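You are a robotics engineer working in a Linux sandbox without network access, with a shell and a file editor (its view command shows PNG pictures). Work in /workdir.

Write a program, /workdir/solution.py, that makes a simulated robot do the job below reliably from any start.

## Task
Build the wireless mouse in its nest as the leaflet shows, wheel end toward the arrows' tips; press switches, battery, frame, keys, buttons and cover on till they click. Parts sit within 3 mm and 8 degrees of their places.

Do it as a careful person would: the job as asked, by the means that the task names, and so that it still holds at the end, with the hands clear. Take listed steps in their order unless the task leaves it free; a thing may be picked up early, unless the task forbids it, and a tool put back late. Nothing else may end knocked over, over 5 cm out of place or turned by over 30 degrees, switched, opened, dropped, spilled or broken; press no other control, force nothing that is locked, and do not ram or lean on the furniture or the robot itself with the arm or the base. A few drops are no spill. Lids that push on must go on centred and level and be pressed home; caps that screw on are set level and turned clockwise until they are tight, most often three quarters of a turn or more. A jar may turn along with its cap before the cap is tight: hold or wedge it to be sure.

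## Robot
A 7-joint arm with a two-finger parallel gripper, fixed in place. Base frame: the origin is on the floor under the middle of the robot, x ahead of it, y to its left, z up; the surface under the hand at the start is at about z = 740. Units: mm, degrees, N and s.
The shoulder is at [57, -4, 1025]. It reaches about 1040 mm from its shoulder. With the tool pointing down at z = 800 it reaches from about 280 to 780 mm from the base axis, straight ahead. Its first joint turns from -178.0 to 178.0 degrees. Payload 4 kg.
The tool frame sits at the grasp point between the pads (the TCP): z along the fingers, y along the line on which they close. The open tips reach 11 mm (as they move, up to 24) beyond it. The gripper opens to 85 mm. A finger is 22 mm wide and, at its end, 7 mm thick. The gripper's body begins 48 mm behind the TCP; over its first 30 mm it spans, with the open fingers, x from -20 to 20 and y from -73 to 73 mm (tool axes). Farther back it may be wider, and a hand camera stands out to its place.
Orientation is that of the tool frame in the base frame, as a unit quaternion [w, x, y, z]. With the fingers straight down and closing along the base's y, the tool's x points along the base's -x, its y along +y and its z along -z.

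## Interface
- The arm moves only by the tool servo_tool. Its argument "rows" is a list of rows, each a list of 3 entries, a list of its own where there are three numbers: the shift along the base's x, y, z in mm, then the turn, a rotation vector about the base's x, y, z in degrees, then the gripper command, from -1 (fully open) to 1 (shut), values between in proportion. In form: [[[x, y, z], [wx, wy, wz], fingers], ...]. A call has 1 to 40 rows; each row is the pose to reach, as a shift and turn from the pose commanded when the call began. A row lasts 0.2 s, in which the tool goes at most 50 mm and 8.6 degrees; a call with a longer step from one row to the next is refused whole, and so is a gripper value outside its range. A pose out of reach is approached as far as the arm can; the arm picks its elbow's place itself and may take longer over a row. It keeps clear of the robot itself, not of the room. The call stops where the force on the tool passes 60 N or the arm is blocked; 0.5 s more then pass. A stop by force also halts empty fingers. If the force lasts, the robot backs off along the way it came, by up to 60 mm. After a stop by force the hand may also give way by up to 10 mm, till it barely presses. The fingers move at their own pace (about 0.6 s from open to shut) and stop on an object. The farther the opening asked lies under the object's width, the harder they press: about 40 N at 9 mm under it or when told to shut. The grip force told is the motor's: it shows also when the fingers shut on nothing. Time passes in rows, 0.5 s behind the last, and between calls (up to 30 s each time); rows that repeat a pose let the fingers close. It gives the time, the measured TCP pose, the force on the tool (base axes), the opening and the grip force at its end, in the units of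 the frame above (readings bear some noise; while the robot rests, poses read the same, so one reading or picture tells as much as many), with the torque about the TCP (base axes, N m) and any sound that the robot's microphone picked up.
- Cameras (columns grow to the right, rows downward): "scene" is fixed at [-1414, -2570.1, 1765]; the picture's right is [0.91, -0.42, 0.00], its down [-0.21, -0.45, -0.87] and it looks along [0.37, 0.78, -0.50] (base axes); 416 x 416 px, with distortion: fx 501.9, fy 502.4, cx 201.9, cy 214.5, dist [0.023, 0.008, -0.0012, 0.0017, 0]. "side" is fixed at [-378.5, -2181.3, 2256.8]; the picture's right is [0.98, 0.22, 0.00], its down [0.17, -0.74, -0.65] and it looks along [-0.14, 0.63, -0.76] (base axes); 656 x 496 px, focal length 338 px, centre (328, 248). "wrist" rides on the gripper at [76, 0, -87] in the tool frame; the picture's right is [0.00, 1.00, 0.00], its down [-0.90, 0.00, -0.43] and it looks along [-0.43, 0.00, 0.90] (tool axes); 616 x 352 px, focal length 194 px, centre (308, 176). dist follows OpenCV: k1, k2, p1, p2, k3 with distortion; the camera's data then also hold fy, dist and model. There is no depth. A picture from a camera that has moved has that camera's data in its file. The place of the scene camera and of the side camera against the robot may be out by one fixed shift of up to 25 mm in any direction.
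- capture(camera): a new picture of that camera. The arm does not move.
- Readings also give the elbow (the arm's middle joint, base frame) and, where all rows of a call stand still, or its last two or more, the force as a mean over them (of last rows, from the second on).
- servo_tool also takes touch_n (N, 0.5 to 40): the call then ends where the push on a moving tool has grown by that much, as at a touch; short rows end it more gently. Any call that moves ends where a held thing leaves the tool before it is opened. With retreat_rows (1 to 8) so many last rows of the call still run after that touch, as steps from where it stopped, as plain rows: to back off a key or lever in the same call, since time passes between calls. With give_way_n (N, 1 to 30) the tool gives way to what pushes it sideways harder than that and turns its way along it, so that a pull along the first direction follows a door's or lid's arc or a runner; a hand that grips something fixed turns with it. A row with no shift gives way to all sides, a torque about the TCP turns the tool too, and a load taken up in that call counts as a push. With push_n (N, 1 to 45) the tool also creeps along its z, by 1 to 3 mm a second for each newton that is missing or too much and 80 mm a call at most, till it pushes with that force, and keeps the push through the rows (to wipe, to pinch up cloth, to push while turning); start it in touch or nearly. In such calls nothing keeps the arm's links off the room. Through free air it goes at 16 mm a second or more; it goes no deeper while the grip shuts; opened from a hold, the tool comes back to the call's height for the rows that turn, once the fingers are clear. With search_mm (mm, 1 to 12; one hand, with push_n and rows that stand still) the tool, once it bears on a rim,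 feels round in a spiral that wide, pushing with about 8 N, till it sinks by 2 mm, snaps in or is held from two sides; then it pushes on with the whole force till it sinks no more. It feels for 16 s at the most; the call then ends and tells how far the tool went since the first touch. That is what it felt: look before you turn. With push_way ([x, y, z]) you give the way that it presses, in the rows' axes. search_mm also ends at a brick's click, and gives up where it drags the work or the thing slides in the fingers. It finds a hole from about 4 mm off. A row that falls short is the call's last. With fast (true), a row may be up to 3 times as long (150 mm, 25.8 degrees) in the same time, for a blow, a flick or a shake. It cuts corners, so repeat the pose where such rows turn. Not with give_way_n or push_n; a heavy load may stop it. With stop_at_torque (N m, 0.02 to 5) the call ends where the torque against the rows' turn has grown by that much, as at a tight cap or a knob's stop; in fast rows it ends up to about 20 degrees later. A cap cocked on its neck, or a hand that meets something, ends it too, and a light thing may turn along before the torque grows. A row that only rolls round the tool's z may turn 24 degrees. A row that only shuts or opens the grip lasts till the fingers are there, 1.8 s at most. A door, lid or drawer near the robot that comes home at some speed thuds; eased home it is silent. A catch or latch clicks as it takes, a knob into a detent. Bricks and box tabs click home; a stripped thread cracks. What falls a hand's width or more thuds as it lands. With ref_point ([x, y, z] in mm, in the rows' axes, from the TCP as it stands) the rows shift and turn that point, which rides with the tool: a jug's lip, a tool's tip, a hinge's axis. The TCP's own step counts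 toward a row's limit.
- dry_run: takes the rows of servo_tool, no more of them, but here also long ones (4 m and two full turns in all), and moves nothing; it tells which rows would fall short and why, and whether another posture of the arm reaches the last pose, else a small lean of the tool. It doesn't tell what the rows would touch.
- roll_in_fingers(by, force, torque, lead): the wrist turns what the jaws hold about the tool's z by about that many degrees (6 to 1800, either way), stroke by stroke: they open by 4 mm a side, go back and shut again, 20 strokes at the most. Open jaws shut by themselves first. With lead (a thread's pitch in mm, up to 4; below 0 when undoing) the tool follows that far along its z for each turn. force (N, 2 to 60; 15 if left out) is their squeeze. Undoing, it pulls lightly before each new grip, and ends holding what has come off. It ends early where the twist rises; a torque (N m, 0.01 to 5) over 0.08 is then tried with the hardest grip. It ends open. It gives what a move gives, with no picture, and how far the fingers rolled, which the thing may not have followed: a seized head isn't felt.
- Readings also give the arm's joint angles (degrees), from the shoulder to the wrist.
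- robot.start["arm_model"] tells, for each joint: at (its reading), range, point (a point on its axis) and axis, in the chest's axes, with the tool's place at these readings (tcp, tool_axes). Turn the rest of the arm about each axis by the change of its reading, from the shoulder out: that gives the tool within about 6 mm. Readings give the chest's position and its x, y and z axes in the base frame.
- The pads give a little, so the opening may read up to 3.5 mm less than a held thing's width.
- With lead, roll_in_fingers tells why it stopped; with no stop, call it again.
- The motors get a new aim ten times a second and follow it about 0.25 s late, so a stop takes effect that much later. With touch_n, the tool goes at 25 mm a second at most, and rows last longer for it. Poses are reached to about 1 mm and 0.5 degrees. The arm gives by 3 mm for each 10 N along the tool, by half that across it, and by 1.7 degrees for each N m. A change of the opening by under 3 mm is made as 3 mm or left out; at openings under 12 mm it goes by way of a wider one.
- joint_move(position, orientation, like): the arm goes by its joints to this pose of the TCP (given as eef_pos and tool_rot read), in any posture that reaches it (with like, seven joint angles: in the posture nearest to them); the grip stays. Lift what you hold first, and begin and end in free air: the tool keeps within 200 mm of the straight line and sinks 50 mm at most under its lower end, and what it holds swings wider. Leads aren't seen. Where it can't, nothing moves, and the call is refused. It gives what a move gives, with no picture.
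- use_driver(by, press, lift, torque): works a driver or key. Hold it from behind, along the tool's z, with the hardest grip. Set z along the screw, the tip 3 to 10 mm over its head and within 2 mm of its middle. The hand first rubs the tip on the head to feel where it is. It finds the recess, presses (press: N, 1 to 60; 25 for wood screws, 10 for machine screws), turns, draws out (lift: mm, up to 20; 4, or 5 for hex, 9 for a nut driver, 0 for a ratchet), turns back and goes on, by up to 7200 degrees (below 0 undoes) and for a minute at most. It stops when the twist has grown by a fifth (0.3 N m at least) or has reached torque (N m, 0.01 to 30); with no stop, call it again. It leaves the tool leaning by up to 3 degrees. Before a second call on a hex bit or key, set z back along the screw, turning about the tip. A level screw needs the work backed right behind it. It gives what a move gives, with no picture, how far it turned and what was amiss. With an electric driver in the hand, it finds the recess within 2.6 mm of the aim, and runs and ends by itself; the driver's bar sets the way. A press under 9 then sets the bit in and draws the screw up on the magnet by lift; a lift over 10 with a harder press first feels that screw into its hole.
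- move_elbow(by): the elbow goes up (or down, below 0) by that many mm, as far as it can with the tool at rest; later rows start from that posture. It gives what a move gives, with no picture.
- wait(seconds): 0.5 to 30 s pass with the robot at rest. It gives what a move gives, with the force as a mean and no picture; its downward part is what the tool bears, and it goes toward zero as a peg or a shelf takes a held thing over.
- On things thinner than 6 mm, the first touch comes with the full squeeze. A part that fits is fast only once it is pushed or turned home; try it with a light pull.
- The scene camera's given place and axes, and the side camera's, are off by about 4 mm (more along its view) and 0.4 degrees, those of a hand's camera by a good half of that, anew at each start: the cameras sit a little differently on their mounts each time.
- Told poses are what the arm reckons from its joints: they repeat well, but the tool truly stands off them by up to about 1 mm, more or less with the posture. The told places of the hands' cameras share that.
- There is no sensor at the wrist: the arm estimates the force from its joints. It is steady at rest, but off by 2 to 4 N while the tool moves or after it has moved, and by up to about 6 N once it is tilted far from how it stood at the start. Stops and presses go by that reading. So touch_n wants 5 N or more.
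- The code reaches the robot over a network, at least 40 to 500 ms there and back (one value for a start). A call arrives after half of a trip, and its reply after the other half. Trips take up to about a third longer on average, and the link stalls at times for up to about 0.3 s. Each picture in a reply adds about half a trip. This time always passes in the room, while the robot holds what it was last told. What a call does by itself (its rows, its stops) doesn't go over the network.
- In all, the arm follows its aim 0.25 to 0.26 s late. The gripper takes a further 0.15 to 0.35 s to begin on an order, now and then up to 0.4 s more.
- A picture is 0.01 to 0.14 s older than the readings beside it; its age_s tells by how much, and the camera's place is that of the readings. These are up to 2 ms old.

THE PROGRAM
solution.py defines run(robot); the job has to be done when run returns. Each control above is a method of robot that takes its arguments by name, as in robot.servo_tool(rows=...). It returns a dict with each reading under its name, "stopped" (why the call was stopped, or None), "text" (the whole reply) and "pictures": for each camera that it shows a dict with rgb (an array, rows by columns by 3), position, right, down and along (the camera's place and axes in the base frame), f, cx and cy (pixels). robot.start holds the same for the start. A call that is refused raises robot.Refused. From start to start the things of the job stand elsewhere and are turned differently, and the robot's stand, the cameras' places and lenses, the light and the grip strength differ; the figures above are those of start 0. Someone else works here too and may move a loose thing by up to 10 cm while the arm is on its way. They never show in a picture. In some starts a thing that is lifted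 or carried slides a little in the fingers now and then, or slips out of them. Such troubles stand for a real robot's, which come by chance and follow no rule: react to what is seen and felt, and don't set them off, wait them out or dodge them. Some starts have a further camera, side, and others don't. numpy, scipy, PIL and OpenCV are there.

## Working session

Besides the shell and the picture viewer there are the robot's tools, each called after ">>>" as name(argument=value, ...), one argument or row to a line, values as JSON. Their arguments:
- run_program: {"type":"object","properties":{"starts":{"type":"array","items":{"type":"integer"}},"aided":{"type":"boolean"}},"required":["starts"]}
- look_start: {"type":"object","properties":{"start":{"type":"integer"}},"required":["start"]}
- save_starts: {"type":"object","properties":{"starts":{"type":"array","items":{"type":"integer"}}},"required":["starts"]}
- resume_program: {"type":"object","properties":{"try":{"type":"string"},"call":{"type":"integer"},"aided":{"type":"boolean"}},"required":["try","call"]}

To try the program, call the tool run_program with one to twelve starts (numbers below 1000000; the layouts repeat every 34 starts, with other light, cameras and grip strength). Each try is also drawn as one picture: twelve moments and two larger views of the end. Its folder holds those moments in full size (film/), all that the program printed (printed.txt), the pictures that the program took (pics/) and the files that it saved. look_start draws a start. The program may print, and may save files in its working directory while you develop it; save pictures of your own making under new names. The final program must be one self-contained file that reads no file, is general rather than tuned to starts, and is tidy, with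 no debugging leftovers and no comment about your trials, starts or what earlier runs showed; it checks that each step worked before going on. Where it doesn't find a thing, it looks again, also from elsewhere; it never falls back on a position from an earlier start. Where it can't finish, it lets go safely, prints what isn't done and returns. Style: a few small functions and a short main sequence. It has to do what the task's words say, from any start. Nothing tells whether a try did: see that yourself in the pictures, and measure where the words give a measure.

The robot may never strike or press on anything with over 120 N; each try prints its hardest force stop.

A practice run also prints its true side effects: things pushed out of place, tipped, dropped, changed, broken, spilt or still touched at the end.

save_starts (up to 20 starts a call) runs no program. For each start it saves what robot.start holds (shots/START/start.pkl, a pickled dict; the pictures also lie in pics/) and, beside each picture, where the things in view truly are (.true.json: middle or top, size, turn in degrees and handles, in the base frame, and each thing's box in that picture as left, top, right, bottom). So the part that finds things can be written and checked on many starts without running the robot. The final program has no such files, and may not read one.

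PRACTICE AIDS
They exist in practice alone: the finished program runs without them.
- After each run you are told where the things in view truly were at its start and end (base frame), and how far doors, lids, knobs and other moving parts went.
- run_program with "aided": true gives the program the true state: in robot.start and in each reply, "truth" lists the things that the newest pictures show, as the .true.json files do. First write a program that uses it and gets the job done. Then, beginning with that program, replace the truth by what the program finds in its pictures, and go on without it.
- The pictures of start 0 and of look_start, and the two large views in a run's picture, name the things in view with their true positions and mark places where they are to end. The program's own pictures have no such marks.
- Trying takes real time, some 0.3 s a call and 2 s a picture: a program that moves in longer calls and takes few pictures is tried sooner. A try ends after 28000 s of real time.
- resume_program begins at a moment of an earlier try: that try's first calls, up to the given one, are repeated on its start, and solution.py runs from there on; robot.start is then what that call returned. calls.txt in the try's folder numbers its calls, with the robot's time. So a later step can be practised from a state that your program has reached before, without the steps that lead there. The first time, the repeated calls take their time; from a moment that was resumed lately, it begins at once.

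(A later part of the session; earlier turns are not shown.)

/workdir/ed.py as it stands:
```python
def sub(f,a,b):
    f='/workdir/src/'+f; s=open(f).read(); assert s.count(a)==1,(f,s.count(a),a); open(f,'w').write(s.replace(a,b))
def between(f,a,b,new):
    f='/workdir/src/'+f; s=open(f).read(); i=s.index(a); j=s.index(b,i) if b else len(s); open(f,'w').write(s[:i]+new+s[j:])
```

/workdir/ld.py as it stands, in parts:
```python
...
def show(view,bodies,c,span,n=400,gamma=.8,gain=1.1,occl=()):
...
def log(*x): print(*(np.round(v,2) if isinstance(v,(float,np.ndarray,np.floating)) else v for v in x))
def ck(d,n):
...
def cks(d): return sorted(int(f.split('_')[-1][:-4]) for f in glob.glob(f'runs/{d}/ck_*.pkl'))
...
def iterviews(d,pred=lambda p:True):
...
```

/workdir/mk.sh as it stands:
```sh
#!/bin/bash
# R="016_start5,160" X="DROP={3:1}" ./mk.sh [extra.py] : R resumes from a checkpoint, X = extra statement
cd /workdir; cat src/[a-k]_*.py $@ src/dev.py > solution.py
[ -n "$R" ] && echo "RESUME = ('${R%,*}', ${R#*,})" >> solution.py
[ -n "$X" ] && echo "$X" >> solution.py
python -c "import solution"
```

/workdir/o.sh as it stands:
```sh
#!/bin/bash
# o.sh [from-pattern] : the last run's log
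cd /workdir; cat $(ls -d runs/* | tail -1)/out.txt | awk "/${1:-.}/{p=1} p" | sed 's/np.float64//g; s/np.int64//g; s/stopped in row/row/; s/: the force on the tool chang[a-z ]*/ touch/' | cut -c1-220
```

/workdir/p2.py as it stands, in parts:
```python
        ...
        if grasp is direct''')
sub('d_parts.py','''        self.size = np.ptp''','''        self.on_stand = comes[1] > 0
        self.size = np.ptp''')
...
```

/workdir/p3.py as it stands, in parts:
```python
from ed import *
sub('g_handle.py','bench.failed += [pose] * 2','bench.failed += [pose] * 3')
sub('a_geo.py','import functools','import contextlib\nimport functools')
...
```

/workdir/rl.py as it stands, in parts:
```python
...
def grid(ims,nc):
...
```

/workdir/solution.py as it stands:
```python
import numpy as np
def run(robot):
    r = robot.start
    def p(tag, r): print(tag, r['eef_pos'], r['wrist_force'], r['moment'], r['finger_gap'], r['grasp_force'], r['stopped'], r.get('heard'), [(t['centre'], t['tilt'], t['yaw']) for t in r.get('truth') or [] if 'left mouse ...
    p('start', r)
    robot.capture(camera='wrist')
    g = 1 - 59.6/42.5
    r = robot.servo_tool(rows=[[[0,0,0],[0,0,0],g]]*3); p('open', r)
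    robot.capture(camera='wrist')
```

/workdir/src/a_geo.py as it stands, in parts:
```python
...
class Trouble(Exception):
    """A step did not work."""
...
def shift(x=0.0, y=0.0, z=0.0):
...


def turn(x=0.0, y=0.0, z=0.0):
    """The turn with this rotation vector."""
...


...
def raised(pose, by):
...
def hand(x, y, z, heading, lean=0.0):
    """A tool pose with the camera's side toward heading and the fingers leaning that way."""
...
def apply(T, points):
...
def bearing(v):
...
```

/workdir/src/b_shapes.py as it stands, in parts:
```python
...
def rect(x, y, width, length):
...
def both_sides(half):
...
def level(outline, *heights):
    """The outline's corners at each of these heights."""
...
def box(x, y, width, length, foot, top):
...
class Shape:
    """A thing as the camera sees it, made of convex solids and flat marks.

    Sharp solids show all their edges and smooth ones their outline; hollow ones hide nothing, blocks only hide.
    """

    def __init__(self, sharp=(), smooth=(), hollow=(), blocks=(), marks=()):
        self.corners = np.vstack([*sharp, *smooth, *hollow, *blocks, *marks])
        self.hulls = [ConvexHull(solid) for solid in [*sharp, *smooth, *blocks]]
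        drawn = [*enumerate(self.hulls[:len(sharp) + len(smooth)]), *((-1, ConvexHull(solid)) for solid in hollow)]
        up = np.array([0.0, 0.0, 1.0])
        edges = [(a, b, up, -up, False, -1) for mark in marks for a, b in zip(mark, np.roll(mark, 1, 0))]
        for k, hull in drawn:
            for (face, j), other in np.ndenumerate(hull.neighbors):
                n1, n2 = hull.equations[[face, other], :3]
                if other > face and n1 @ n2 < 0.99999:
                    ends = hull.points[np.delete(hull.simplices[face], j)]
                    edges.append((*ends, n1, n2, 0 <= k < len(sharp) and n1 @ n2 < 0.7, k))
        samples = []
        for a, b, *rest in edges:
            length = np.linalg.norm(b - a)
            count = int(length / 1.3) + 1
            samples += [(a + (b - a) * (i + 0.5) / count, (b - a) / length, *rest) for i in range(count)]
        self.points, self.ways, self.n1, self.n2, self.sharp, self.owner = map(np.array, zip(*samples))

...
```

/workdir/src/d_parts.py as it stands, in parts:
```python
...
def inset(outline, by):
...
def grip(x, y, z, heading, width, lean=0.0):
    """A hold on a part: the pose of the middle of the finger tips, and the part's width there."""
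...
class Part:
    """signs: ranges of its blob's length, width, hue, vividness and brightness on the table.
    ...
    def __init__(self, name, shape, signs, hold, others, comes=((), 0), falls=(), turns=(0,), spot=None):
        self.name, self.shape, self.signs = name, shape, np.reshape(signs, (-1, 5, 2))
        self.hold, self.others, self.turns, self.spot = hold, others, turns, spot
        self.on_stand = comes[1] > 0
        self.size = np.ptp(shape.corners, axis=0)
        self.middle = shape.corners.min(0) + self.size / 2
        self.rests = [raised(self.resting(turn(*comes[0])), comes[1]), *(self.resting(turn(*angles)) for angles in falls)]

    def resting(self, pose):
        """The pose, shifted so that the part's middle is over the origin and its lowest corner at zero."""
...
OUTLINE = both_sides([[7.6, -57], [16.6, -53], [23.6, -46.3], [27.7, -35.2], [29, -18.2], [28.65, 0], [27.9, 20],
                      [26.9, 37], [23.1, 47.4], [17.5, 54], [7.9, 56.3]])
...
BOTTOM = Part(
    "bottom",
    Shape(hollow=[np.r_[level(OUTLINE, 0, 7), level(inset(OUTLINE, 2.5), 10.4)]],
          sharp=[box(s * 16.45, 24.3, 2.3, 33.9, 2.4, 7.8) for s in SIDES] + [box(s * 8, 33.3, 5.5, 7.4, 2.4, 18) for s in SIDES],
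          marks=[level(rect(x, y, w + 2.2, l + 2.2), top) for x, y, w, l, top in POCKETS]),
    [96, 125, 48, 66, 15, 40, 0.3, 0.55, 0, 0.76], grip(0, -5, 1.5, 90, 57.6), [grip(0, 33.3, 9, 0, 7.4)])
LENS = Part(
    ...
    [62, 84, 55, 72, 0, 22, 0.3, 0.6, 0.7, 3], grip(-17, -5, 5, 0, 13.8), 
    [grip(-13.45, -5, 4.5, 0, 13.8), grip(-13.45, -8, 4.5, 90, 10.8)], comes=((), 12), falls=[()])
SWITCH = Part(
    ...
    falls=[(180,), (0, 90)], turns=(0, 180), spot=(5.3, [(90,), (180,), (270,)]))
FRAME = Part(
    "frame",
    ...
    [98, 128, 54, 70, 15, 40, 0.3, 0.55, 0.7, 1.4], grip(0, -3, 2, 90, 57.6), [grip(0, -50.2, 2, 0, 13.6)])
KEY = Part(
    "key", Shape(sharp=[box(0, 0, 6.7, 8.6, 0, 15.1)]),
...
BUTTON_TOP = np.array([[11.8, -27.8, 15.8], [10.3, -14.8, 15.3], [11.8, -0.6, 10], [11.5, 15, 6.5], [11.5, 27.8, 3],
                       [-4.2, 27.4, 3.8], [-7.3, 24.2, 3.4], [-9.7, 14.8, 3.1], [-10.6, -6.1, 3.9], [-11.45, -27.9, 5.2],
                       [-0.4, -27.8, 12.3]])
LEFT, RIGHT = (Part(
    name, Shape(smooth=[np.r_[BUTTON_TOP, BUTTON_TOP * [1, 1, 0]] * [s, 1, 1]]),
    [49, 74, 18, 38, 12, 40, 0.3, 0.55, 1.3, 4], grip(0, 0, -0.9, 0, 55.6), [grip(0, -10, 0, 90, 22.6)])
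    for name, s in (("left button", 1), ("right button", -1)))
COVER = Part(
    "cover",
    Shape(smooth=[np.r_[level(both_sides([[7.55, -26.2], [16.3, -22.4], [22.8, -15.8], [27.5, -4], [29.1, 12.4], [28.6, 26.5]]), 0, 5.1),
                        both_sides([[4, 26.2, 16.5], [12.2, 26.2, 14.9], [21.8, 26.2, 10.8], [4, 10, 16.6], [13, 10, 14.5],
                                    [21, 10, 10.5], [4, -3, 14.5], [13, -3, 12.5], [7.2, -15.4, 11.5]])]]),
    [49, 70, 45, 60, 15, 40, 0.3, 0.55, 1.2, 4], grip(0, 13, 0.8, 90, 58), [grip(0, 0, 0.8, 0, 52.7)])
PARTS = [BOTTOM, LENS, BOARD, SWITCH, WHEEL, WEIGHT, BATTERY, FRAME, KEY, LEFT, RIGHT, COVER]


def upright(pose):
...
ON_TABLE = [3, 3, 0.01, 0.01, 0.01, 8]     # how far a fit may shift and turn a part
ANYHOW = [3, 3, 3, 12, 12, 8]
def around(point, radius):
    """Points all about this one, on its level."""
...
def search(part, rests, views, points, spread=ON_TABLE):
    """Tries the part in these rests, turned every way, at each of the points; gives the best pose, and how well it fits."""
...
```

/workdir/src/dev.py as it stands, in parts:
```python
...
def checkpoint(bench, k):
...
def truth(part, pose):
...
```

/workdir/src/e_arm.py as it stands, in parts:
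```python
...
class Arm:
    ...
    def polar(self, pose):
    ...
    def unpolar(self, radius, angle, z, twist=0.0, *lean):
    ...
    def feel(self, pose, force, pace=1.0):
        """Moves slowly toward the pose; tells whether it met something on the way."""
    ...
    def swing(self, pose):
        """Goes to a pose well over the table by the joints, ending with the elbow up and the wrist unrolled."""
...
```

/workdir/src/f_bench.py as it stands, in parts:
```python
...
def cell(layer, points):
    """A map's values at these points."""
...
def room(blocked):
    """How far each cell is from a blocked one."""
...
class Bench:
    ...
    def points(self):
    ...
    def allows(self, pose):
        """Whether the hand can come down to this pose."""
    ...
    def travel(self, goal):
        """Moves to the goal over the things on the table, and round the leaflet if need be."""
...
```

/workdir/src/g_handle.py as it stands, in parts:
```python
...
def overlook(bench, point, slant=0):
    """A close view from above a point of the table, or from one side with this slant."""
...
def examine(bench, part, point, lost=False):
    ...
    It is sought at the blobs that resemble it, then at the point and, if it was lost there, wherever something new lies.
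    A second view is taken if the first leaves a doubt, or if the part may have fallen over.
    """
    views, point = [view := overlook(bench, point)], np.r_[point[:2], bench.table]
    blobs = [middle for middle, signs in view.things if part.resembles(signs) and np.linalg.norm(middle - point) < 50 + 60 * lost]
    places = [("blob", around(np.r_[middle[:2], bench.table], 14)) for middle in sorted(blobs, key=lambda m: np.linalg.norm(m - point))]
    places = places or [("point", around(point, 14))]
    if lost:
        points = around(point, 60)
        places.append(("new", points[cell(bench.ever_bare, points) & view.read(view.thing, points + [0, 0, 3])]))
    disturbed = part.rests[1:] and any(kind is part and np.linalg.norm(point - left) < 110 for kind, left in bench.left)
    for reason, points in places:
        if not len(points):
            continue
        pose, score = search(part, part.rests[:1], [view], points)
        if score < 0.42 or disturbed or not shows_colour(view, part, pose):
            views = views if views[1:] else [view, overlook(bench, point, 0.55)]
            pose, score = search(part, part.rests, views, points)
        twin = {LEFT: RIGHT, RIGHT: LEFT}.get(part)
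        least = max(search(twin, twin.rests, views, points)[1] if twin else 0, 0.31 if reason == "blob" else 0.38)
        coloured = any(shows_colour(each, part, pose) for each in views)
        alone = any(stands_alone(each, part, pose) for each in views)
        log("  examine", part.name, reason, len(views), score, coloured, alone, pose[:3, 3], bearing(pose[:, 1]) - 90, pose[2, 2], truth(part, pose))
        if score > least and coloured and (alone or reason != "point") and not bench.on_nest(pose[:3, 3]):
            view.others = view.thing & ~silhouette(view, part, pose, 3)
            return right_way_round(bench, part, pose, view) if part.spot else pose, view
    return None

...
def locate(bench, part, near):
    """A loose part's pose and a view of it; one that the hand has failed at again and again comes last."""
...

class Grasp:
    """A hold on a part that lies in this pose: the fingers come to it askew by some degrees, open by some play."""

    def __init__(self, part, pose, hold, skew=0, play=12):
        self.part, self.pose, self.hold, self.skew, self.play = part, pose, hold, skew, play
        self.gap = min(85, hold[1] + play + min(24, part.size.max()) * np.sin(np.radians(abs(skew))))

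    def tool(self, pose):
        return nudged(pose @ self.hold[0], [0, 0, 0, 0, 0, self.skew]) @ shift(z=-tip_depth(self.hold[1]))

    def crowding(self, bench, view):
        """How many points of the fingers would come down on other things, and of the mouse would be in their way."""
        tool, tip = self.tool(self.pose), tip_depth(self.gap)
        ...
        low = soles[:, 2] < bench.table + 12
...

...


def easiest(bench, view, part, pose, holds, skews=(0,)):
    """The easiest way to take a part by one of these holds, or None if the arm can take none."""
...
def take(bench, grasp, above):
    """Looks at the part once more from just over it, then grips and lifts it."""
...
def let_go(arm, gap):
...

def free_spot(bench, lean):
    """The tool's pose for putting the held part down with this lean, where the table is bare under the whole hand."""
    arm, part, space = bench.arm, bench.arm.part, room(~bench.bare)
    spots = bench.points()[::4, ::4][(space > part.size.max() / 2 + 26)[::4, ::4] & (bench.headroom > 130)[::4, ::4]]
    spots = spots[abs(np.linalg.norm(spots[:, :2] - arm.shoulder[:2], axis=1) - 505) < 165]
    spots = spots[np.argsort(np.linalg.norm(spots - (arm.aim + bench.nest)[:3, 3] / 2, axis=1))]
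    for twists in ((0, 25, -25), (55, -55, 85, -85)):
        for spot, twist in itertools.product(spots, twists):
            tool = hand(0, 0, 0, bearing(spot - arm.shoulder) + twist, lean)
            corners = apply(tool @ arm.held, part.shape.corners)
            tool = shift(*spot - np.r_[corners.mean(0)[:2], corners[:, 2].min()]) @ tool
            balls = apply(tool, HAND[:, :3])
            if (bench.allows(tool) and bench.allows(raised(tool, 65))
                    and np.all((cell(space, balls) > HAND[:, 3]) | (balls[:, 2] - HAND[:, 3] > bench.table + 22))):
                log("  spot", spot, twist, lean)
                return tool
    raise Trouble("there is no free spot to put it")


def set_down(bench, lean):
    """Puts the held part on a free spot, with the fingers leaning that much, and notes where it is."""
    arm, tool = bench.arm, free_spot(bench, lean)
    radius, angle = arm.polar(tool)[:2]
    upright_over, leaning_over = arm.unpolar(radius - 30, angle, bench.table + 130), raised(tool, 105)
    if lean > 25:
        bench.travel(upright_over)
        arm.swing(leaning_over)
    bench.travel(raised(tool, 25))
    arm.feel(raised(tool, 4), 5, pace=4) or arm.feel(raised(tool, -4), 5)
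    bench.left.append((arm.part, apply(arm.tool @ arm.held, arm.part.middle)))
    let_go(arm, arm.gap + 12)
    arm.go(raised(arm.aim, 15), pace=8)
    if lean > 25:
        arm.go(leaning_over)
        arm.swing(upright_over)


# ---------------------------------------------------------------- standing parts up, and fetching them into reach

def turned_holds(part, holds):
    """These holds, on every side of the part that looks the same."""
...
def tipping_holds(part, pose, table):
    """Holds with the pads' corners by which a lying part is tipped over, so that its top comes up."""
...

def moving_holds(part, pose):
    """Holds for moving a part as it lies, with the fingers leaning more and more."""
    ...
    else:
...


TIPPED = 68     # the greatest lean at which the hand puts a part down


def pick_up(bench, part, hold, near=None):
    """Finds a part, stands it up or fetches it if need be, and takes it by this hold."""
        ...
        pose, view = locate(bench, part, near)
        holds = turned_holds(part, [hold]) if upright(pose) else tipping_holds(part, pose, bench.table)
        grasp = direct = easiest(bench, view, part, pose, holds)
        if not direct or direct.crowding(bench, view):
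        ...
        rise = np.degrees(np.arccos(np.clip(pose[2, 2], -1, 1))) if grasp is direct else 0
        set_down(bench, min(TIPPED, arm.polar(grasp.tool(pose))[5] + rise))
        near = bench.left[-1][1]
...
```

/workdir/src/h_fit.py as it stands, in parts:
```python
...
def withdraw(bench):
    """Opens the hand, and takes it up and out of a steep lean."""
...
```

```bash
cd /workdir && cp -r src bak/src_036 && cat > p4.py <<'E'
from ed import *
between('g_handle.py','def free_spot(','# ---------------------------------------------------------------- standing','''def free_spot(bench, lean):
    """The tool's pose for putting the held part down with this lean, where the table is bare under the whole hand,
    and the point at which the part will come to rest.
    """
    arm, part, space = bench.arm, bench.arm.part, room(~bench.bare)
    spots = bench.points()[::4, ::4][(space > part.size.max() / 2 + 26)[::4, ::4] & (bench.headroom > 130)[::4, ::4]]
    spots = spots[abs(np.linalg.norm(spots[:, :2] - arm.shoulder[:2], axis=1) - 505) < 165]
    spots = spots[np.argsort(np.linalg.norm(spots - (arm.aim + bench.nest)[:3, 3] / 2, axis=1))]
    for twists in ((0, 25, -25), (55, -55, 85, -85)):
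        for spot, twist in itertools.product(spots, twists):
            heading = bearing(spot - arm.shoulder) + twist
            tool = hand(0, 0, 0, heading, lean)
            corners = apply(tool @ arm.held, part.shape.corners)
            fall = apply(turn(z=heading), [-0.3 * np.ptp(corners[:, 2]) * (lean > TIPPED), 0, 0])
            tool = shift(*spot - fall - np.r_[corners.mean(0)[:2], corners[:, 2].min()]) @ tool
            balls = apply(tool, HAND[:, :3])
            if (bench.allows(tool) and bench.allows(raised(tool, 65)) and (lean <= TIPPED or bench.allows(tool @ shift(z=-45)))
                    and np.all((cell(space, balls) > HAND[:, 3]) | (balls[:, 2] - HAND[:, 3] > bench.table + 22))):
                log("  spot", spot, twist, lean)
                return tool, spot
    raise Trouble("there is no free spot to put it")


def set_down(bench, lean):
    """Puts the held part on a free spot, with the fingers leaning that much, and notes where it is."""
    arm, (tool, spot) = bench.arm, free_spot(bench, lean)
    radius, angle = arm.polar(tool)[:2]
    upright_over, leaning_over = arm.unpolar(min(radius - 30, 640), angle, bench.table + 130), raised(tool, 105)
    if lean > 25:
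        bench.travel(upright_over)
        arm.swing(leaning_over)
    bench.travel(raised(tool, 25))
    arm.feel(raised(tool, 4), 5, pace=4) or arm.feel(raised(tool, -4), 5)
    bench.left.append((arm.part, spot))
    let_go(arm, arm.gap + 12)
    arm.go(arm.aim @ shift(z=-45) if lean > TIPPED else raised(arm.aim, 15), pace=8)
    if lean > 25:
        arm.go(raised(arm.aim, (leaning_over - arm.aim)[2, 3]))
        arm.swing(upright_over)


''')
sub('g_handle.py','''def moving_holds(''','''def rolling_holds(part, pose, table):
    """Holds by its sides by which a large part that is upside down is rolled over its lower end."""
    heading = bearing(np.copysign(1, pose[2, 1]) * pose[:3, 1])
    tips, width = next(hold for hold in (part.hold, *part.others) if abs(hold[0][0, 1]) > 0.9 and hold[1] > 20)
    for lean, along in itertools.product((-30, -24), (5, -3, 13)):
        yield inv(pose) @ at(*(pose @ tips)[:2, 3], table + 1.5, heading) @ hand(along, 0, 0, 0, lean) @ shift(x=-10.7), width


def moving_holds(''')
sub('g_handle.py','''TIPPED = 68     # the greatest lean at which the hand puts a part down


''','')
sub('g_handle.py','''class Grasp:''','''TIPPED, ROLLED = 68, 80     # the greatest leans at which the hand puts a small and a large part down


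class Grasp:''')
sub('g_handle.py','''        holds = turned_holds(part, [hold]) if upright(pose) else tipping_holds(part, pose, bench.table)
''','''        roll = pose[2, 2] < -0.7 and part.size.max() > 50
        holds = turned_holds(part, [hold]) if upright(pose) else (rolling_holds if roll else tipping_holds)(part, pose, bench.table)
''')
sub('g_handle.py','''min(TIPPED, arm.polar(grasp.tool(pose))[5] + rise)''','''min(ROLLED if roll else TIPPED, arm.polar(grasp.tool(pose))[5] + rise)''')
sub('d_parts.py','''    [grip(-13.45, -5, 4.5, 0, 13.8), grip(-13.45, -8, 4.5, 90, 10.8)]''','''    [grip(-13.45, -5, 4.5, 0, 13.8), grip(-13.45, -8, 4.5, 90, 10.8), grip(0, -5, -0.3, 90, 42)]''')
E
python p4.py; cat > src/x_flip.py <<'E'


def build(bench, first=0):
    arm = bench.arm
    for part in FLIP:
        log('==', part.name, REC.n)
        try:
            for _ in range(3):
                pose, view = locate(bench, part, bench.left[-1][1] if _ else None)
                grasps = [easiest(bench, view, part, pose, rolling_holds(part, pose @ turn(s * 0.01), bench.table)) for s in SIDES]
                grasps = [g for g in grasps if g and g.crowding(bench, view) < 2]
                if grasps and pose[2, 3] < bench.table + 5: break
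                take(bench, easiest(bench, view, part, pose, turned_holds(part, [part.hold])), view); set_down(bench, 0)
            take(bench, grasps[0], view)
            set_down(bench, ROLLED)
            overlook(bench, bench.left[-1][1]); log('  VIEW', REC.n); overlook(bench, bench.left[-1][1], 0.55); log('  VIEW', REC.n, truth(part, at(*bench.left[-1][1])))
        except Trouble as t:
            log('  TROUBLE', t); withdraw(bench)
    checkpoint(bench, 0)
E
ls runs/036_start21/ck_* | head -20 | tr '\n' ' '; R="036_start21,$(python -c "
from ld import *
print(cks('036_start21')[0])")" X="FLIP=[COVER,LEFT,FRAME,BOTTOM,RIGHT,BOARD]" ./mk.sh src/x_flip.py; tail -2 solution.py
```

```text
runs/036_start21/ck_116.pkl runs/036_start21/ck_166.pkl runs/036_start21/ck_233.pkl runs/036_start21/ck_300.pkl runs/036_start21/ck_322.pkl runs/036_start21/ck_344.pkl runs/036_start21/ck_364.pkl runs/036_start21/ck_384.pkl runs/036_start21/ck_414.pkl runs/036_start21/ck_444.pkl runs/036_start21/ck_48.pkl runs/036_start21/ck_517.pkl runs/036_start21/ck_573.pkl runs/036_start21/ck_619.pkl runs/036_start21/ck_651.pkl runs/036_start21/ck_68.pkl runs/036_start21/ck_94.pkl RESUME = ('036_start21', 48)
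FLIP=[COVER,LEFT,FRAME,BOTTOM,RIGHT,BOARD]
```

>>> resume_program(
  try="036_start21",
  call=48,
  aided=true,
)

```text
start 21: the program ran to its end; ended at 436 s after 145 calls; force stops 0; side effects: none; picture: runs/038_start21/film.png
truly, at the start (base frame, mm): mouse bottom middle [389.0, -98.0, 749.0], turned 179.0 degrees; sensor lens middle [507.0, 160.0, 746.0], turned -27.0 degrees; mouse board middle [595.0, 54.0, 757.0], turned -121.0 degrees; scroll wheel middle [619.0, 152.0, 758.0], turned -22.0 degrees; brass weight middle [454.0, -428.0, 747.0], turned -50.0 degrees; brass weight middle [616.0, -445.0, 747.0], turned 87.0 degrees; brass weight middle [668.0, -345.0, 747.0], turned 179.0 degrees; micro switch middle [550.0, 156.0, 743.0], turned -143.0 degrees; micro switch middle [478.0, -47.0, 743.0], turned 163.0 degrees; battery pack middle [606.0, -383.0, 746.0], turned -172.0 degrees; mouse frame middle [504.0, -333.0, 748.0], turned 174.0 degrees; speed key middle [664.0, -205.0, 743.0], turned -32.0 degrees; speed key middle [438.0, -224.0, 743.0], turned -172.0 degrees; left mouse button middle [726.0, -342.0, 748.0], turned -125.0 degrees; right mouse button middle [584.0, -272.0, 748.0], turned 145.0 degrees; palm cover middle [376.0, -284.0, 748.0], turned 64.0 degrees
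truly, at the end (base frame, mm): mouse bottom middle [461.0, 28.0, 746.0], turned -179.0 degrees; mouse board middle [444.0, -101.0, 745.0], turned 10.0 degrees; micro switch middle [720.0, 238.0, 743.0], turned -40.0 degrees; mouse frame middle [530.0, 264.0, 748.0], turned 145.0 degrees; left mouse button middle [398.0, -540.0, 741.0], turned 24.0 degrees; right mouse button middle [531.0, -336.0, 741.0], turned 106.0 degrees; board rest middle [588.0, 58.0, 746.0], turned -121.0 degrees; wheel stand middle [619.0, 152.0, 750.0], turned -112.0 degrees; mouse leaflet middle [832.0, -61.0, 873.0], turned -87.0 degrees; trackball board middle [594.0, -535.0, 757.0], turned -90.0 degrees; board rest middle [594.0, -535.0, 746.0], turned -90.0 degrees
```

```bash
cd /workdir && ./o.sh | cut -c1-170
```

```text
####
== cover 48
  examine cover blob 1 0.95 True True [ 376.07 -283.49  739.97] 63.81 1.0 T[-0.1  0.6  0.3] y-0 t0 z[740.0, 757.0]
  grasp skew 0 play 12 crowd 0.0 [422.62  15.79 -24.01] 58
  grasp skew 0 play 12 crowd 0.0 [ 408.94 -163.67  -24.01] 58
  grip t 100.5 56.4 58 [-0.21 -0.45 -0.07] hover 0.9 [0.23 0.   0.09]
  spot [620.   248.   739.97] -25 80
  VIEW 67
  VIEW 69 T[-24.    0.2 -17.7] y-90 t90 z[740.0, 793.0]
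== left button 69
  examine left button blob 1 0.52 True True [ 583.78 -269.79  739.97] -33.56 1.0 T[-142.1   72.1   -0.1] y91 t0 z[740.0, 756.0]
  examine left button blob 1 0.89 True True [ 726.4  -342.36  739.97] -125.71 1.0 T[ 0.3 -0.5 -0.1] y-1 t0 z[740.0, 756.0]
  grasp skew 0 play 12 crowd 0.0 [726.24 171.22 -24.01] 22.6
  grip t 162.4 23.1 22.6 [0.48 0.07 0.16] hover 0.94 [-0.2   0.27  0.2 ]
  spot [ 412.   -536.    739.97] 0 80
  VIEW 93
  VIEW 95 T[14.2  4.   6.9] y-24 t162 z[727.0, 756.0]
== frame 95
  examine frame blob 1 0.73 True True [ 503.3  -333.05  739.97] -186.04 1.0 T[-0.7  0.3 -0.3] y-0 t0 z[740.0, 755.0]
  grasp skew 0 play 12 crowd 0.0 [547.18 119.62 -24.01] 57.6
  grasp skew 0 play 12 crowd 0.0 [558.54 -58.39 -24.01] 57.6
  grip t 224.1 58.1 57.6 [0.28 0.34 0.29] hover 0.69 [ 0.11  0.15 -0.01]
  spot [540.   280.   739.97] 25 80
  VIEW 115
  VIEW 117 T[10.  15.6 -0.3] y-145 t180 z[740.0, 756.0]
== bottom 117
  examine bottom blob 1 0.6 True True [388.81 -98.51 739.97] -181.36 1.0 T[-0.2 -0.2 -0. ] y-0 t0 z[740.0, 758.0]
  grasp skew 0 play 12 crowd 0.0 [339.15 102.69 -24.01] 57.6
  grasp skew 0 play 12 crowd 0.0 [344.74 -73.69 -24.01] 57.6
  grip t 278.5 58.1 57.6 [ 0.12 -0.07 -0.3 ] hover 0.64 [ 0.06  0.22 -0.31]
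  spot [460.    40.   739.97] 85 80
    NOTE joint_move refused
  VIEW 137
  VIEW 139 T[-1.  11.6  3. ] y179 t175 z[733.0, 760.0]
== right button 139
  examine right button blob 1 0.75 True True [ 583.49 -271.76  739.97] -215.14 1.0 T[-0.3  0.2 -0.1] y-0 t0 z[740.0, 756.0]
  grasp skew 0 play 12 crowd 0.0 [593.18  80.1  -24.01] 22.6
  grasp skew 0 play 12 crowd 0.0 [589.25 -97.41 -24.01] 22.6
  grip t 342.7 23.1 22.6 [-0.21  0.14  0.44] hover 0.91 [0.06 0.09 0.07]
  spot [ 540.   -344.    739.97] 55 80
    NOTE joint_move refused
    NOTE joint_move refused
    NOTE joint_move refused
  VIEW 162
  VIEW 164 T[ 8.8 -8.1  6.9] y-106 t162 z[727.0, 756.0]
== board 164
  examine board blob 1 0.67 True True [594.72  54.07 750.77] -121.13 1.0 T[-0.4  0.1 -1. ] y-0 t0 z[752.0, 761.0]
  grasp skew 0 play 12 crowd 8.0 [523.52 141.96 -24.01] 42
  grasp skew 0 play 12 crowd 9.0 [536.68 -36.95 -24.01] 42
  grasp skew 0 play 12 crowd 0.0 [ 543.71 -128.65    0.  ] 13.8
  grip t 400.0 13.9 13.8 [-0.01  0.11 -0.11] hover 0.66 [ 0.23  0.37 -1.15]
  spot [ 444.   -104.    739.97] 25 0
  examine board point 2 0.52 True True [ 443.46 -100.7   738.77] 9.61 1.0 T[-0.5  0.2 -1. ] y-0 t0 z[740.0, 749.0]
  grasp skew 0 play 12 crowd 0.0 [403.7  -63.43 -24.01] 42
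  grasp skew 0 play 12 crowd 0.0 [393.32 113.37 -24.01] 42
  grip t 432.6 36.3 42 [-0.09 -0.52  0.07] hover 0.64 [-0.09  1.45 -1.29]
  TROUBLE the fingers missed it
```

```bash
cd /workdir && cat > u9.py <<'E'
from ld import *
d='038_start21'
C={67:(644,248,760),69:(644,248,760),93:(398,-540,745),95:(398,-540,745),115:(530,264,748),117:(530,264,748),137:(461,28,746),139:(461,28,746)}
V={v.call:v for v in iterviews(d,lambda p:p['call'] in C)}
cv2.imwrite('v/a.png',grid([show(V[c],[],C[c],140 if c>100 else 100,n=350) for c in C],4))
E
python u9.py
```

```text
(no output)
```

View /workdir/v/a.png

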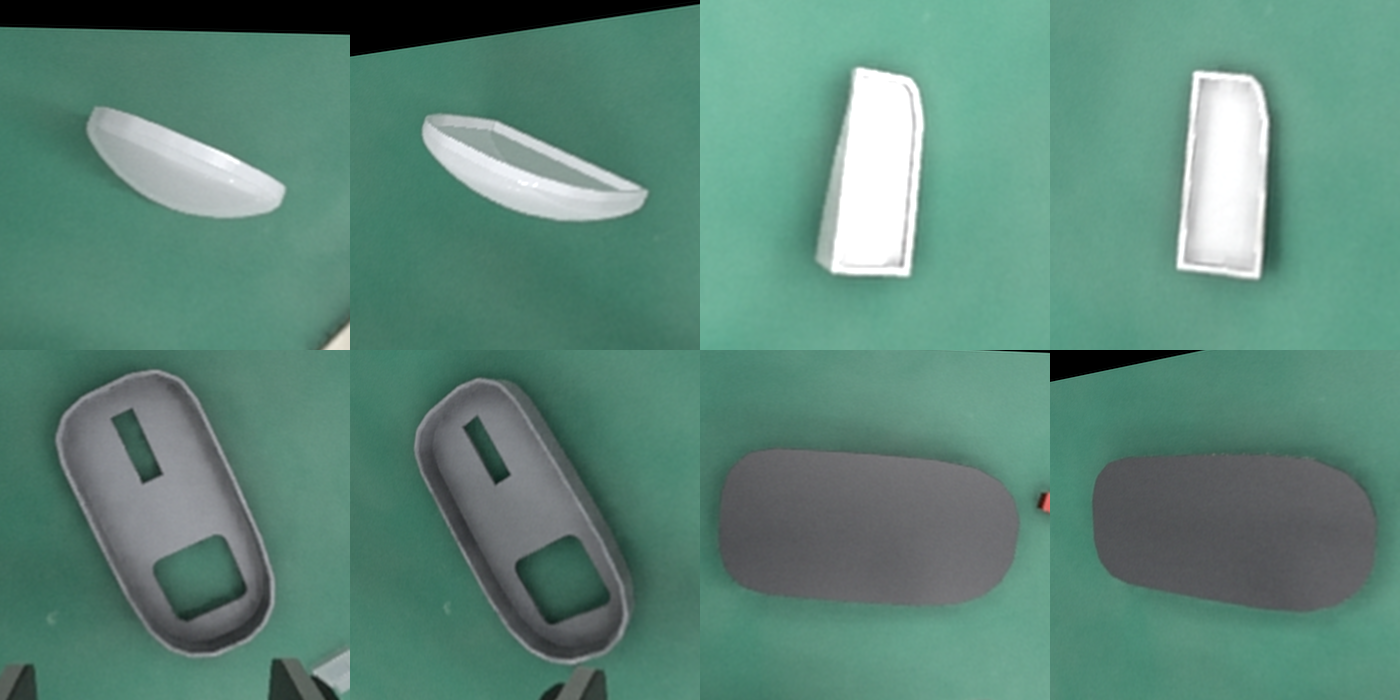

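```bash
cd /workdir && cat > p5.py <<'E'
from ed import *
sub('d_parts.py',''', grip(0, -5, -0.3, 90, 42)]''',']')
sub('b_shapes.py','''    Sharp solids show all their edges and smooth ones their outline; hollow ones hide nothing, blocks only hide.
''','''    Sharp solids show all their edges and smooth ones their outline; hollow ones hide nothing, blocks only hide.
    Inner marks lie in the first smooth solid and show from below.
''')
sub('b_shapes.py','blocks=(), marks=()):','blocks=(), marks=(), inner=()):')
sub('b_shapes.py','''        for k, hull in drawn:
''','''        edges += [(a, b, -up, -up, True, len(sharp)) for mark in inner for a, b in zip(mark, np.roll(mark, 1, 0))]
        for k, hull in drawn:
''')
sub('d_parts.py','''          sharp=[box(s * 16.45, 24.3''','''          blocks=[level(inset(OUTLINE, 1), 0.5, 2)],
          sharp=[box(s * 16.45, 24.3''')
sub('d_parts.py','''[grip(0, 33.3, 9, 0, 7.4)])''','''[grip(0, 33.3, 9, 0, 7.4)], falls=[(175,)])''')
between('d_parts.py','FRAME = Part(','KEY = Part(','''HOLES = [both_sides([[12.5, -43.4], [15.7, -42.1], [16.9, -39], [16.9, -15.7], [15.7, -12.6], [12.5, -11.3]]), rect(0, 33.4, 9.3, 28.2)]
FRAME = Part(
    "frame",
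    Shape(smooth=[level(OUTLINE, 0, 11.6), level(both_sides([[18.6, 51], [17.5, 54], [7.9, 56.3]]), 8.6, 15.4)],
          sharp=[box(0, 7.5, 10, 23.5, 11.6, 15)], marks=[level(hole, 11.6) for hole in HOLES],
          inner=[level(inset(OUTLINE, 2), 0), *(level(hole, 10.5) for hole in HOLES)]),
    [98, 128, 54, 70, 15, 40, 0.3, 0.55, 0.7, 1.4], grip(0, -3, 2, 90, 57.6), [grip(0, -50.2, 2, 0, 13.6)], falls=[(180,)])
''')
between('d_parts.py','LEFT, RIGHT = ','PARTS = ','''LEFT, RIGHT = (Part(
    name, Shape(smooth=[np.r_[BUTTON_TOP, BUTTON_TOP * [1, 1, 0]] * [s, 1, 1]],
                inner=[level(inset(BUTTON_TOP[[0, 4, 5, 6, 7, 8, 9], :2], 2), 0) * [s, 1, 1]]),
    [49, 74, 18, 38, 12, 40, 0.3, 0.55, 1.3, 4], grip(0, 0, -0.9, 0, 55.6), [grip(0, -10, 0, 90, 22.6)],
    falls=[(-122, -106 * s), (0, 90 * s)])
    for name, s in (("left button", 1), ("right button", -1)))
COVER_RIM = both_sides([[7.55, -26.2], [16.3, -22.4], [22.8, -15.8], [27.5, -4], [29.1, 12.4], [28.6, 26.5]])
COVER_TOP = both_sides([[4, 26.2, 16.5], [12.2, 26.2, 14.9], [21.8, 26.2, 10.8], [4, 10, 16.6], [13, 10, 14.5],
                        [21, 10, 10.5], [4, -3, 14.5], [13, -3, 12.5], [7.2, -15.4, 11.5]])
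COVER = Part(
    "cover", Shape(smooth=[np.r_[level(COVER_RIM, 0, 5.1), COVER_TOP]], inner=[level(inset(COVER_RIM, 2), 0)]),
    [49, 70, 45, 60, 15, 40, 0.3, 0.55, 1.2, 4], grip(0, 13, 0.8, 90, 58), [grip(0, 0, 0.8, 0, 52.7)], falls=[(171,), (-90,)])
''')
sub('d_parts.py','''        self.on_stand = comes[1] > 0
        self.size = np.ptp(shape.corners, axis=0)
''','''        self.size = np.ptp(shape.corners, axis=0)
        self.on_stand, self.large = comes[1] > 0, self.size.max() > 50
''')
sub('g_handle.py','pose[2, 2] < -0.7 and part.size.max() > 50','pose[2, 2] < -0.7 and part.large')
sub('g_handle.py','''            pose, score = search(part, part.rests, views, points)
''','''            rests = [rest for rest in part.rests if disturbed or upright(rest) or not part.large]
            pose, score = search(part, rests, views, points)
''')
sub('g_handle.py','search(twin, twin.rests, views, points)[1] if twin','search(twin, twin.rests[:3 if disturbed else 1], views, points)[1] if twin')
sub('g_handle.py','points = around(point, 60)','points = around(point, 90)')
E
python p5.py; cat > u10.py <<'E'
from ld import *
import time
d='038_start21'
C=[(COVER,67,69,(644,248)),(LEFT,93,95,(398,-540)),(FRAME,115,117,(530,264)),(BOTTOM,137,139,(461,28)),(RIGHT,162,164,(531,-336))]
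V={v.call:v for v in iterviews(d,lambda p:True)}
ims=[]
for part,a,b,c in C:
    P=np.r_[c,739.97]; W=[V[a],V[b]]
    for p in [part]+([{LEFT:RIGHT,RIGHT:LEFT}[part]] if part in (LEFT,RIGHT) else []):
        print(p.name,[round(search(p,[r],W,around(P,14))[1],2) for r in p.rests])
    t=time.time(); pose,score=search(part,part.rests,W,around(P,14)); p2,s2=fit(part.shape,pose,W,ANYHOW)
    print('  ->',score,pose[2],time.time()-t,'free',s2,p2[2])
    ims+=[show(v,[(part.shape,pose)],P+[0,0,10],140 if part.size.max()>70 else 100,n=300) for v in W]
cv2.imwrite('v/a.png',grid(ims,4))
E
python u10.py
```

```text
cover [np.float64(0.15), np.float64(0.13), np.float64(0.52)]
  -> 0.524669418816183 [ -0.    -1.     0.   766.47] 1.7634642124176025 free 0.6090047302943419 [ -0.01  -1.    -0.   767.62]
left button [np.float64(0.55), np.float64(0.5), np.float64(0.32)]
right button [np.float64(0.54), np.float64(0.44), np.float64(0.39)]
  -> 0.5025365097018993 [  0.21  -0.24  -0.95 750.97] 1.1825799942016602 free 0.6548401996529578 [  0.38  -0.14  -0.91 749.59]
frame [np.float64(0.31), np.float64(0.59)]
  -> 0.5873502590441164 [  0.    -0.    -1.   755.37] 3.170400619506836 free 0.6483586368295624 [  0.02  -0.01  -1.   755.6 ]
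bottom [np.float64(0.08), np.float64(0.4)]
  -> 0.39564106047080483 [ -0.     0.09  -1.   755.32] 4.0553297996521 free 0.47805021895592453 [ -0.08   0.08  -0.99 755.76]
right button [np.float64(0.47), np.float64(0.41), np.float64(0.37)]
left button [np.float64(0.47), np.float64(0.36), np.float64(0.39)]
  -> 0.4130513942529428 [ -0.21  -0.24  -0.95 750.97] 1.2361435890197754 free 0.6053494948808411 [ -0.15  -0.12  -0.98 749.55]
```

View /workdir/v/a.png

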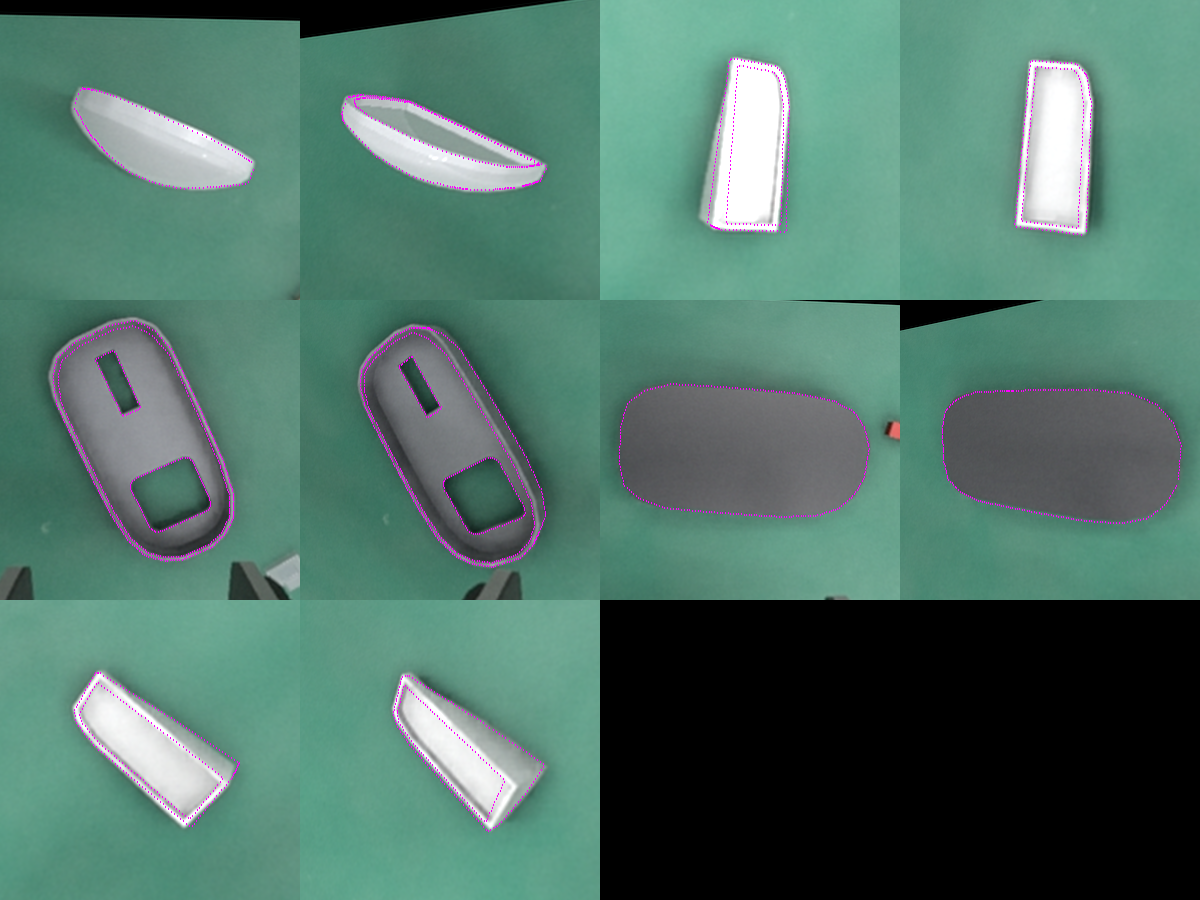

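```bash
cd /workdir && cat > u11.py <<'E'
from ld import *
V={v.call:v for v in iterviews('038_start21',lambda p:p['call'] in (93,95,162,164))}
V2={v.call:v for v in iterviews('036_start22',lambda p:p['call'] in (674,678,704))}
C=[(LEFT,1,[V[93],V[95]],(398,-540,739.97)),(RIGHT,-1,[V[162],V[164]],(531,-336,739.97)),(LEFT,1,list(V2.values()),(442,511,740.47))]
for part,s,W,c in C:
    P=np.array(c); pose0,_=search(part,part.rests[1:2],W,around(P,8))
    m=apply(pose0,part.middle); row=[]
    for az in range(-10,100,15):
        dn=np.array([-s*np.sin(np.radians(18))*np.sin(np.radians(az)),np.sin(np.radians(18))*np.cos(np.radians(az)),np.cos(np.radians(18))])
        ax=np.cross(dn,[0,0,-1]); ax/=np.linalg.norm(ax); R=part.resting(turn(*ax*162))
        R=at(*m[:2],c[2],bearing(pose0[:,1])-bearing(R[:,1]))@R
        p,sc=max((fit(part.shape,shift(dx,dy)@R,W,[3,3,1,.01,.01,8]) for dx,dy in ((0,0),(1.5,0),(-1.5,0),(0,1.5),(0,-1.5))),key=lambda f:f[1])
        row.append((az,round(sc,2),round(p[2,3]-R[2,3],1)))
    print(part.name,[tuple(map(float,r)) for r in row])
E
python u11.py
```

```text
left button [(-10.0, 0.47, -0.6), (5.0, 0.46, -1.0), (20.0, 0.48, -0.5), (35.0, 0.49, -0.6), (50.0, 0.53, 0.2), (65.0, 0.62, -0.4), (80.0, 0.54, 0.2), (95.0, 0.44, -0.4)]
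right button [(-10.0, 0.49, -0.8), (5.0, 0.53, -1.3), (20.0, 0.5, -0.3), (35.0, 0.53, -0.9), (50.0, 0.61, -1.7), (65.0, 0.62, -0.9), (80.0, 0.49, -1.0), (95.0, 0.45, -2.7)]
left button [(-10.0, 0.45, -1.1), (5.0, 0.45, -0.8), (20.0, 0.49, -1.1), (35.0, 0.52, -1.8), (50.0, 0.53, -1.0), (65.0, 0.54, -0.5), (80.0, 0.53, -1.5), (95.0, 0.47, -1.8)]
```

```bash
cd /workdir && cat > p6.py <<'E'
from ed import *
sub('d_parts.py','(-122, -106 * s)','(-76, -143 * s)')
sub('g_handle.py','''        least = max(search(twin, twin.rests[:3 if disturbed else 1], views, points)[1] if twin else 0, 0.31 if reason == "blob" else 0.38)
''','''        rival = search(twin, twin.rests[:1], views, points)[1] - 0.1 * (not upright(pose)) if twin else 0
        least = max(rival, 0.31 if reason == "blob" or part.large else 0.38)
''')
E
python p6.py; cat > u12.py <<'E'
from ld import *
V={v.call:v for v in iterviews('038_start21',lambda p:p['call'] in (93,95,162,164))}
V2={v.call:v for v in iterviews('036_start22',lambda p:p['call'] in (674,678,704))}
C=[(LEFT,1,[V[93],V[95]],(398,-540,739.97)),(RIGHT,-1,[V[162],V[164]],(531,-336,739.97)),(LEFT,1,list(V2.values()),(442,511,740.47))]
for part,s,W,c in C:
    P=np.array(c); pose0,sc=search(part,part.rests,W,around(P,8)); row=[sc]
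    for ins in ([],[1.2],[1.6],[2.0],[0,1.6],[0]):
        S=Shape(smooth=[np.r_[BUTTON_TOP, BUTTON_TOP * [1, 1, 0]] * [s, 1, 1]],inner=[level(inset(BUTTON_TOP[[0, 4, 5, 6, 7, 8, 9], :2], i), 0) * [s, 1, 1] for i in ins])
        row.append(fit(S,pose0,W,ON_TABLE)[1])
    print(part.name,pose0[2,2],np.array(row))
E
python u12.py
```

```text
left button -0.9507395468938203 [0.6  0.75 0.57 0.66 0.6  0.65 0.7 ]
right button -0.9507405011262474 [0.48 0.7  0.58 0.56 0.6  0.63 0.72]
left button -0.9507404508491777 [0.54 0.69 0.6  0.59 0.55 0.58 0.63]
```

```bash
cd /workdir && python - <<'E'
from ed import *
sub('d_parts.py',''',
                inner=[level(inset(BUTTON_TOP[[0, 4, 5, 6, 7, 8, 9], :2], 2), 0) * [s, 1, 1]]),''','),')
sub('d_parts.py',''', inner=[level(inset(COVER_RIM, 2), 0)])''',')')
E
cat > u13.py <<'E'
from ld import *
d='036_start26'
k,a,b=ck(d,396)
V={v.call:v for v in iterviews(d,lambda p:390<=p['call']<=440)}
N=b['nest']
print([(c,np.round((inv(N)@v.tool)[:3,3]).tolist()) for c,v in V.items()])
P=apply(N,[13,-35,10])
cs=[c for c in V if c>408][:8]
cv2.imwrite('v/a.png',grid([show(V[c],[],P,60,n=300,gamma=.6) for c in cs],4))
E
python u13.py
```

```text
[(394, [-44.0, -55.0, 56.0]), (396, [-44.0, 20.0, 55.0]), (398, [131.0, -165.0, 63.0]), (400, [219.0, -175.0, 63.0]), (403, [137.0, -108.0, 49.0]), (407, [137.0, -107.0, 45.0]), (413, [-43.0, -55.0, 56.0]), (415, [-44.0, 19.0, 56.0]), (418, [19.0, -28.0, 61.0]), (425, [-44.0, -55.0, 56.0]), (427, [-44.0, 20.0, 56.0]), (430, [15.0, -45.0, 58.0]), (438, [-44.0, -56.0, 56.0]), (440, [-44.0, 19.0, 56.0])]
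```

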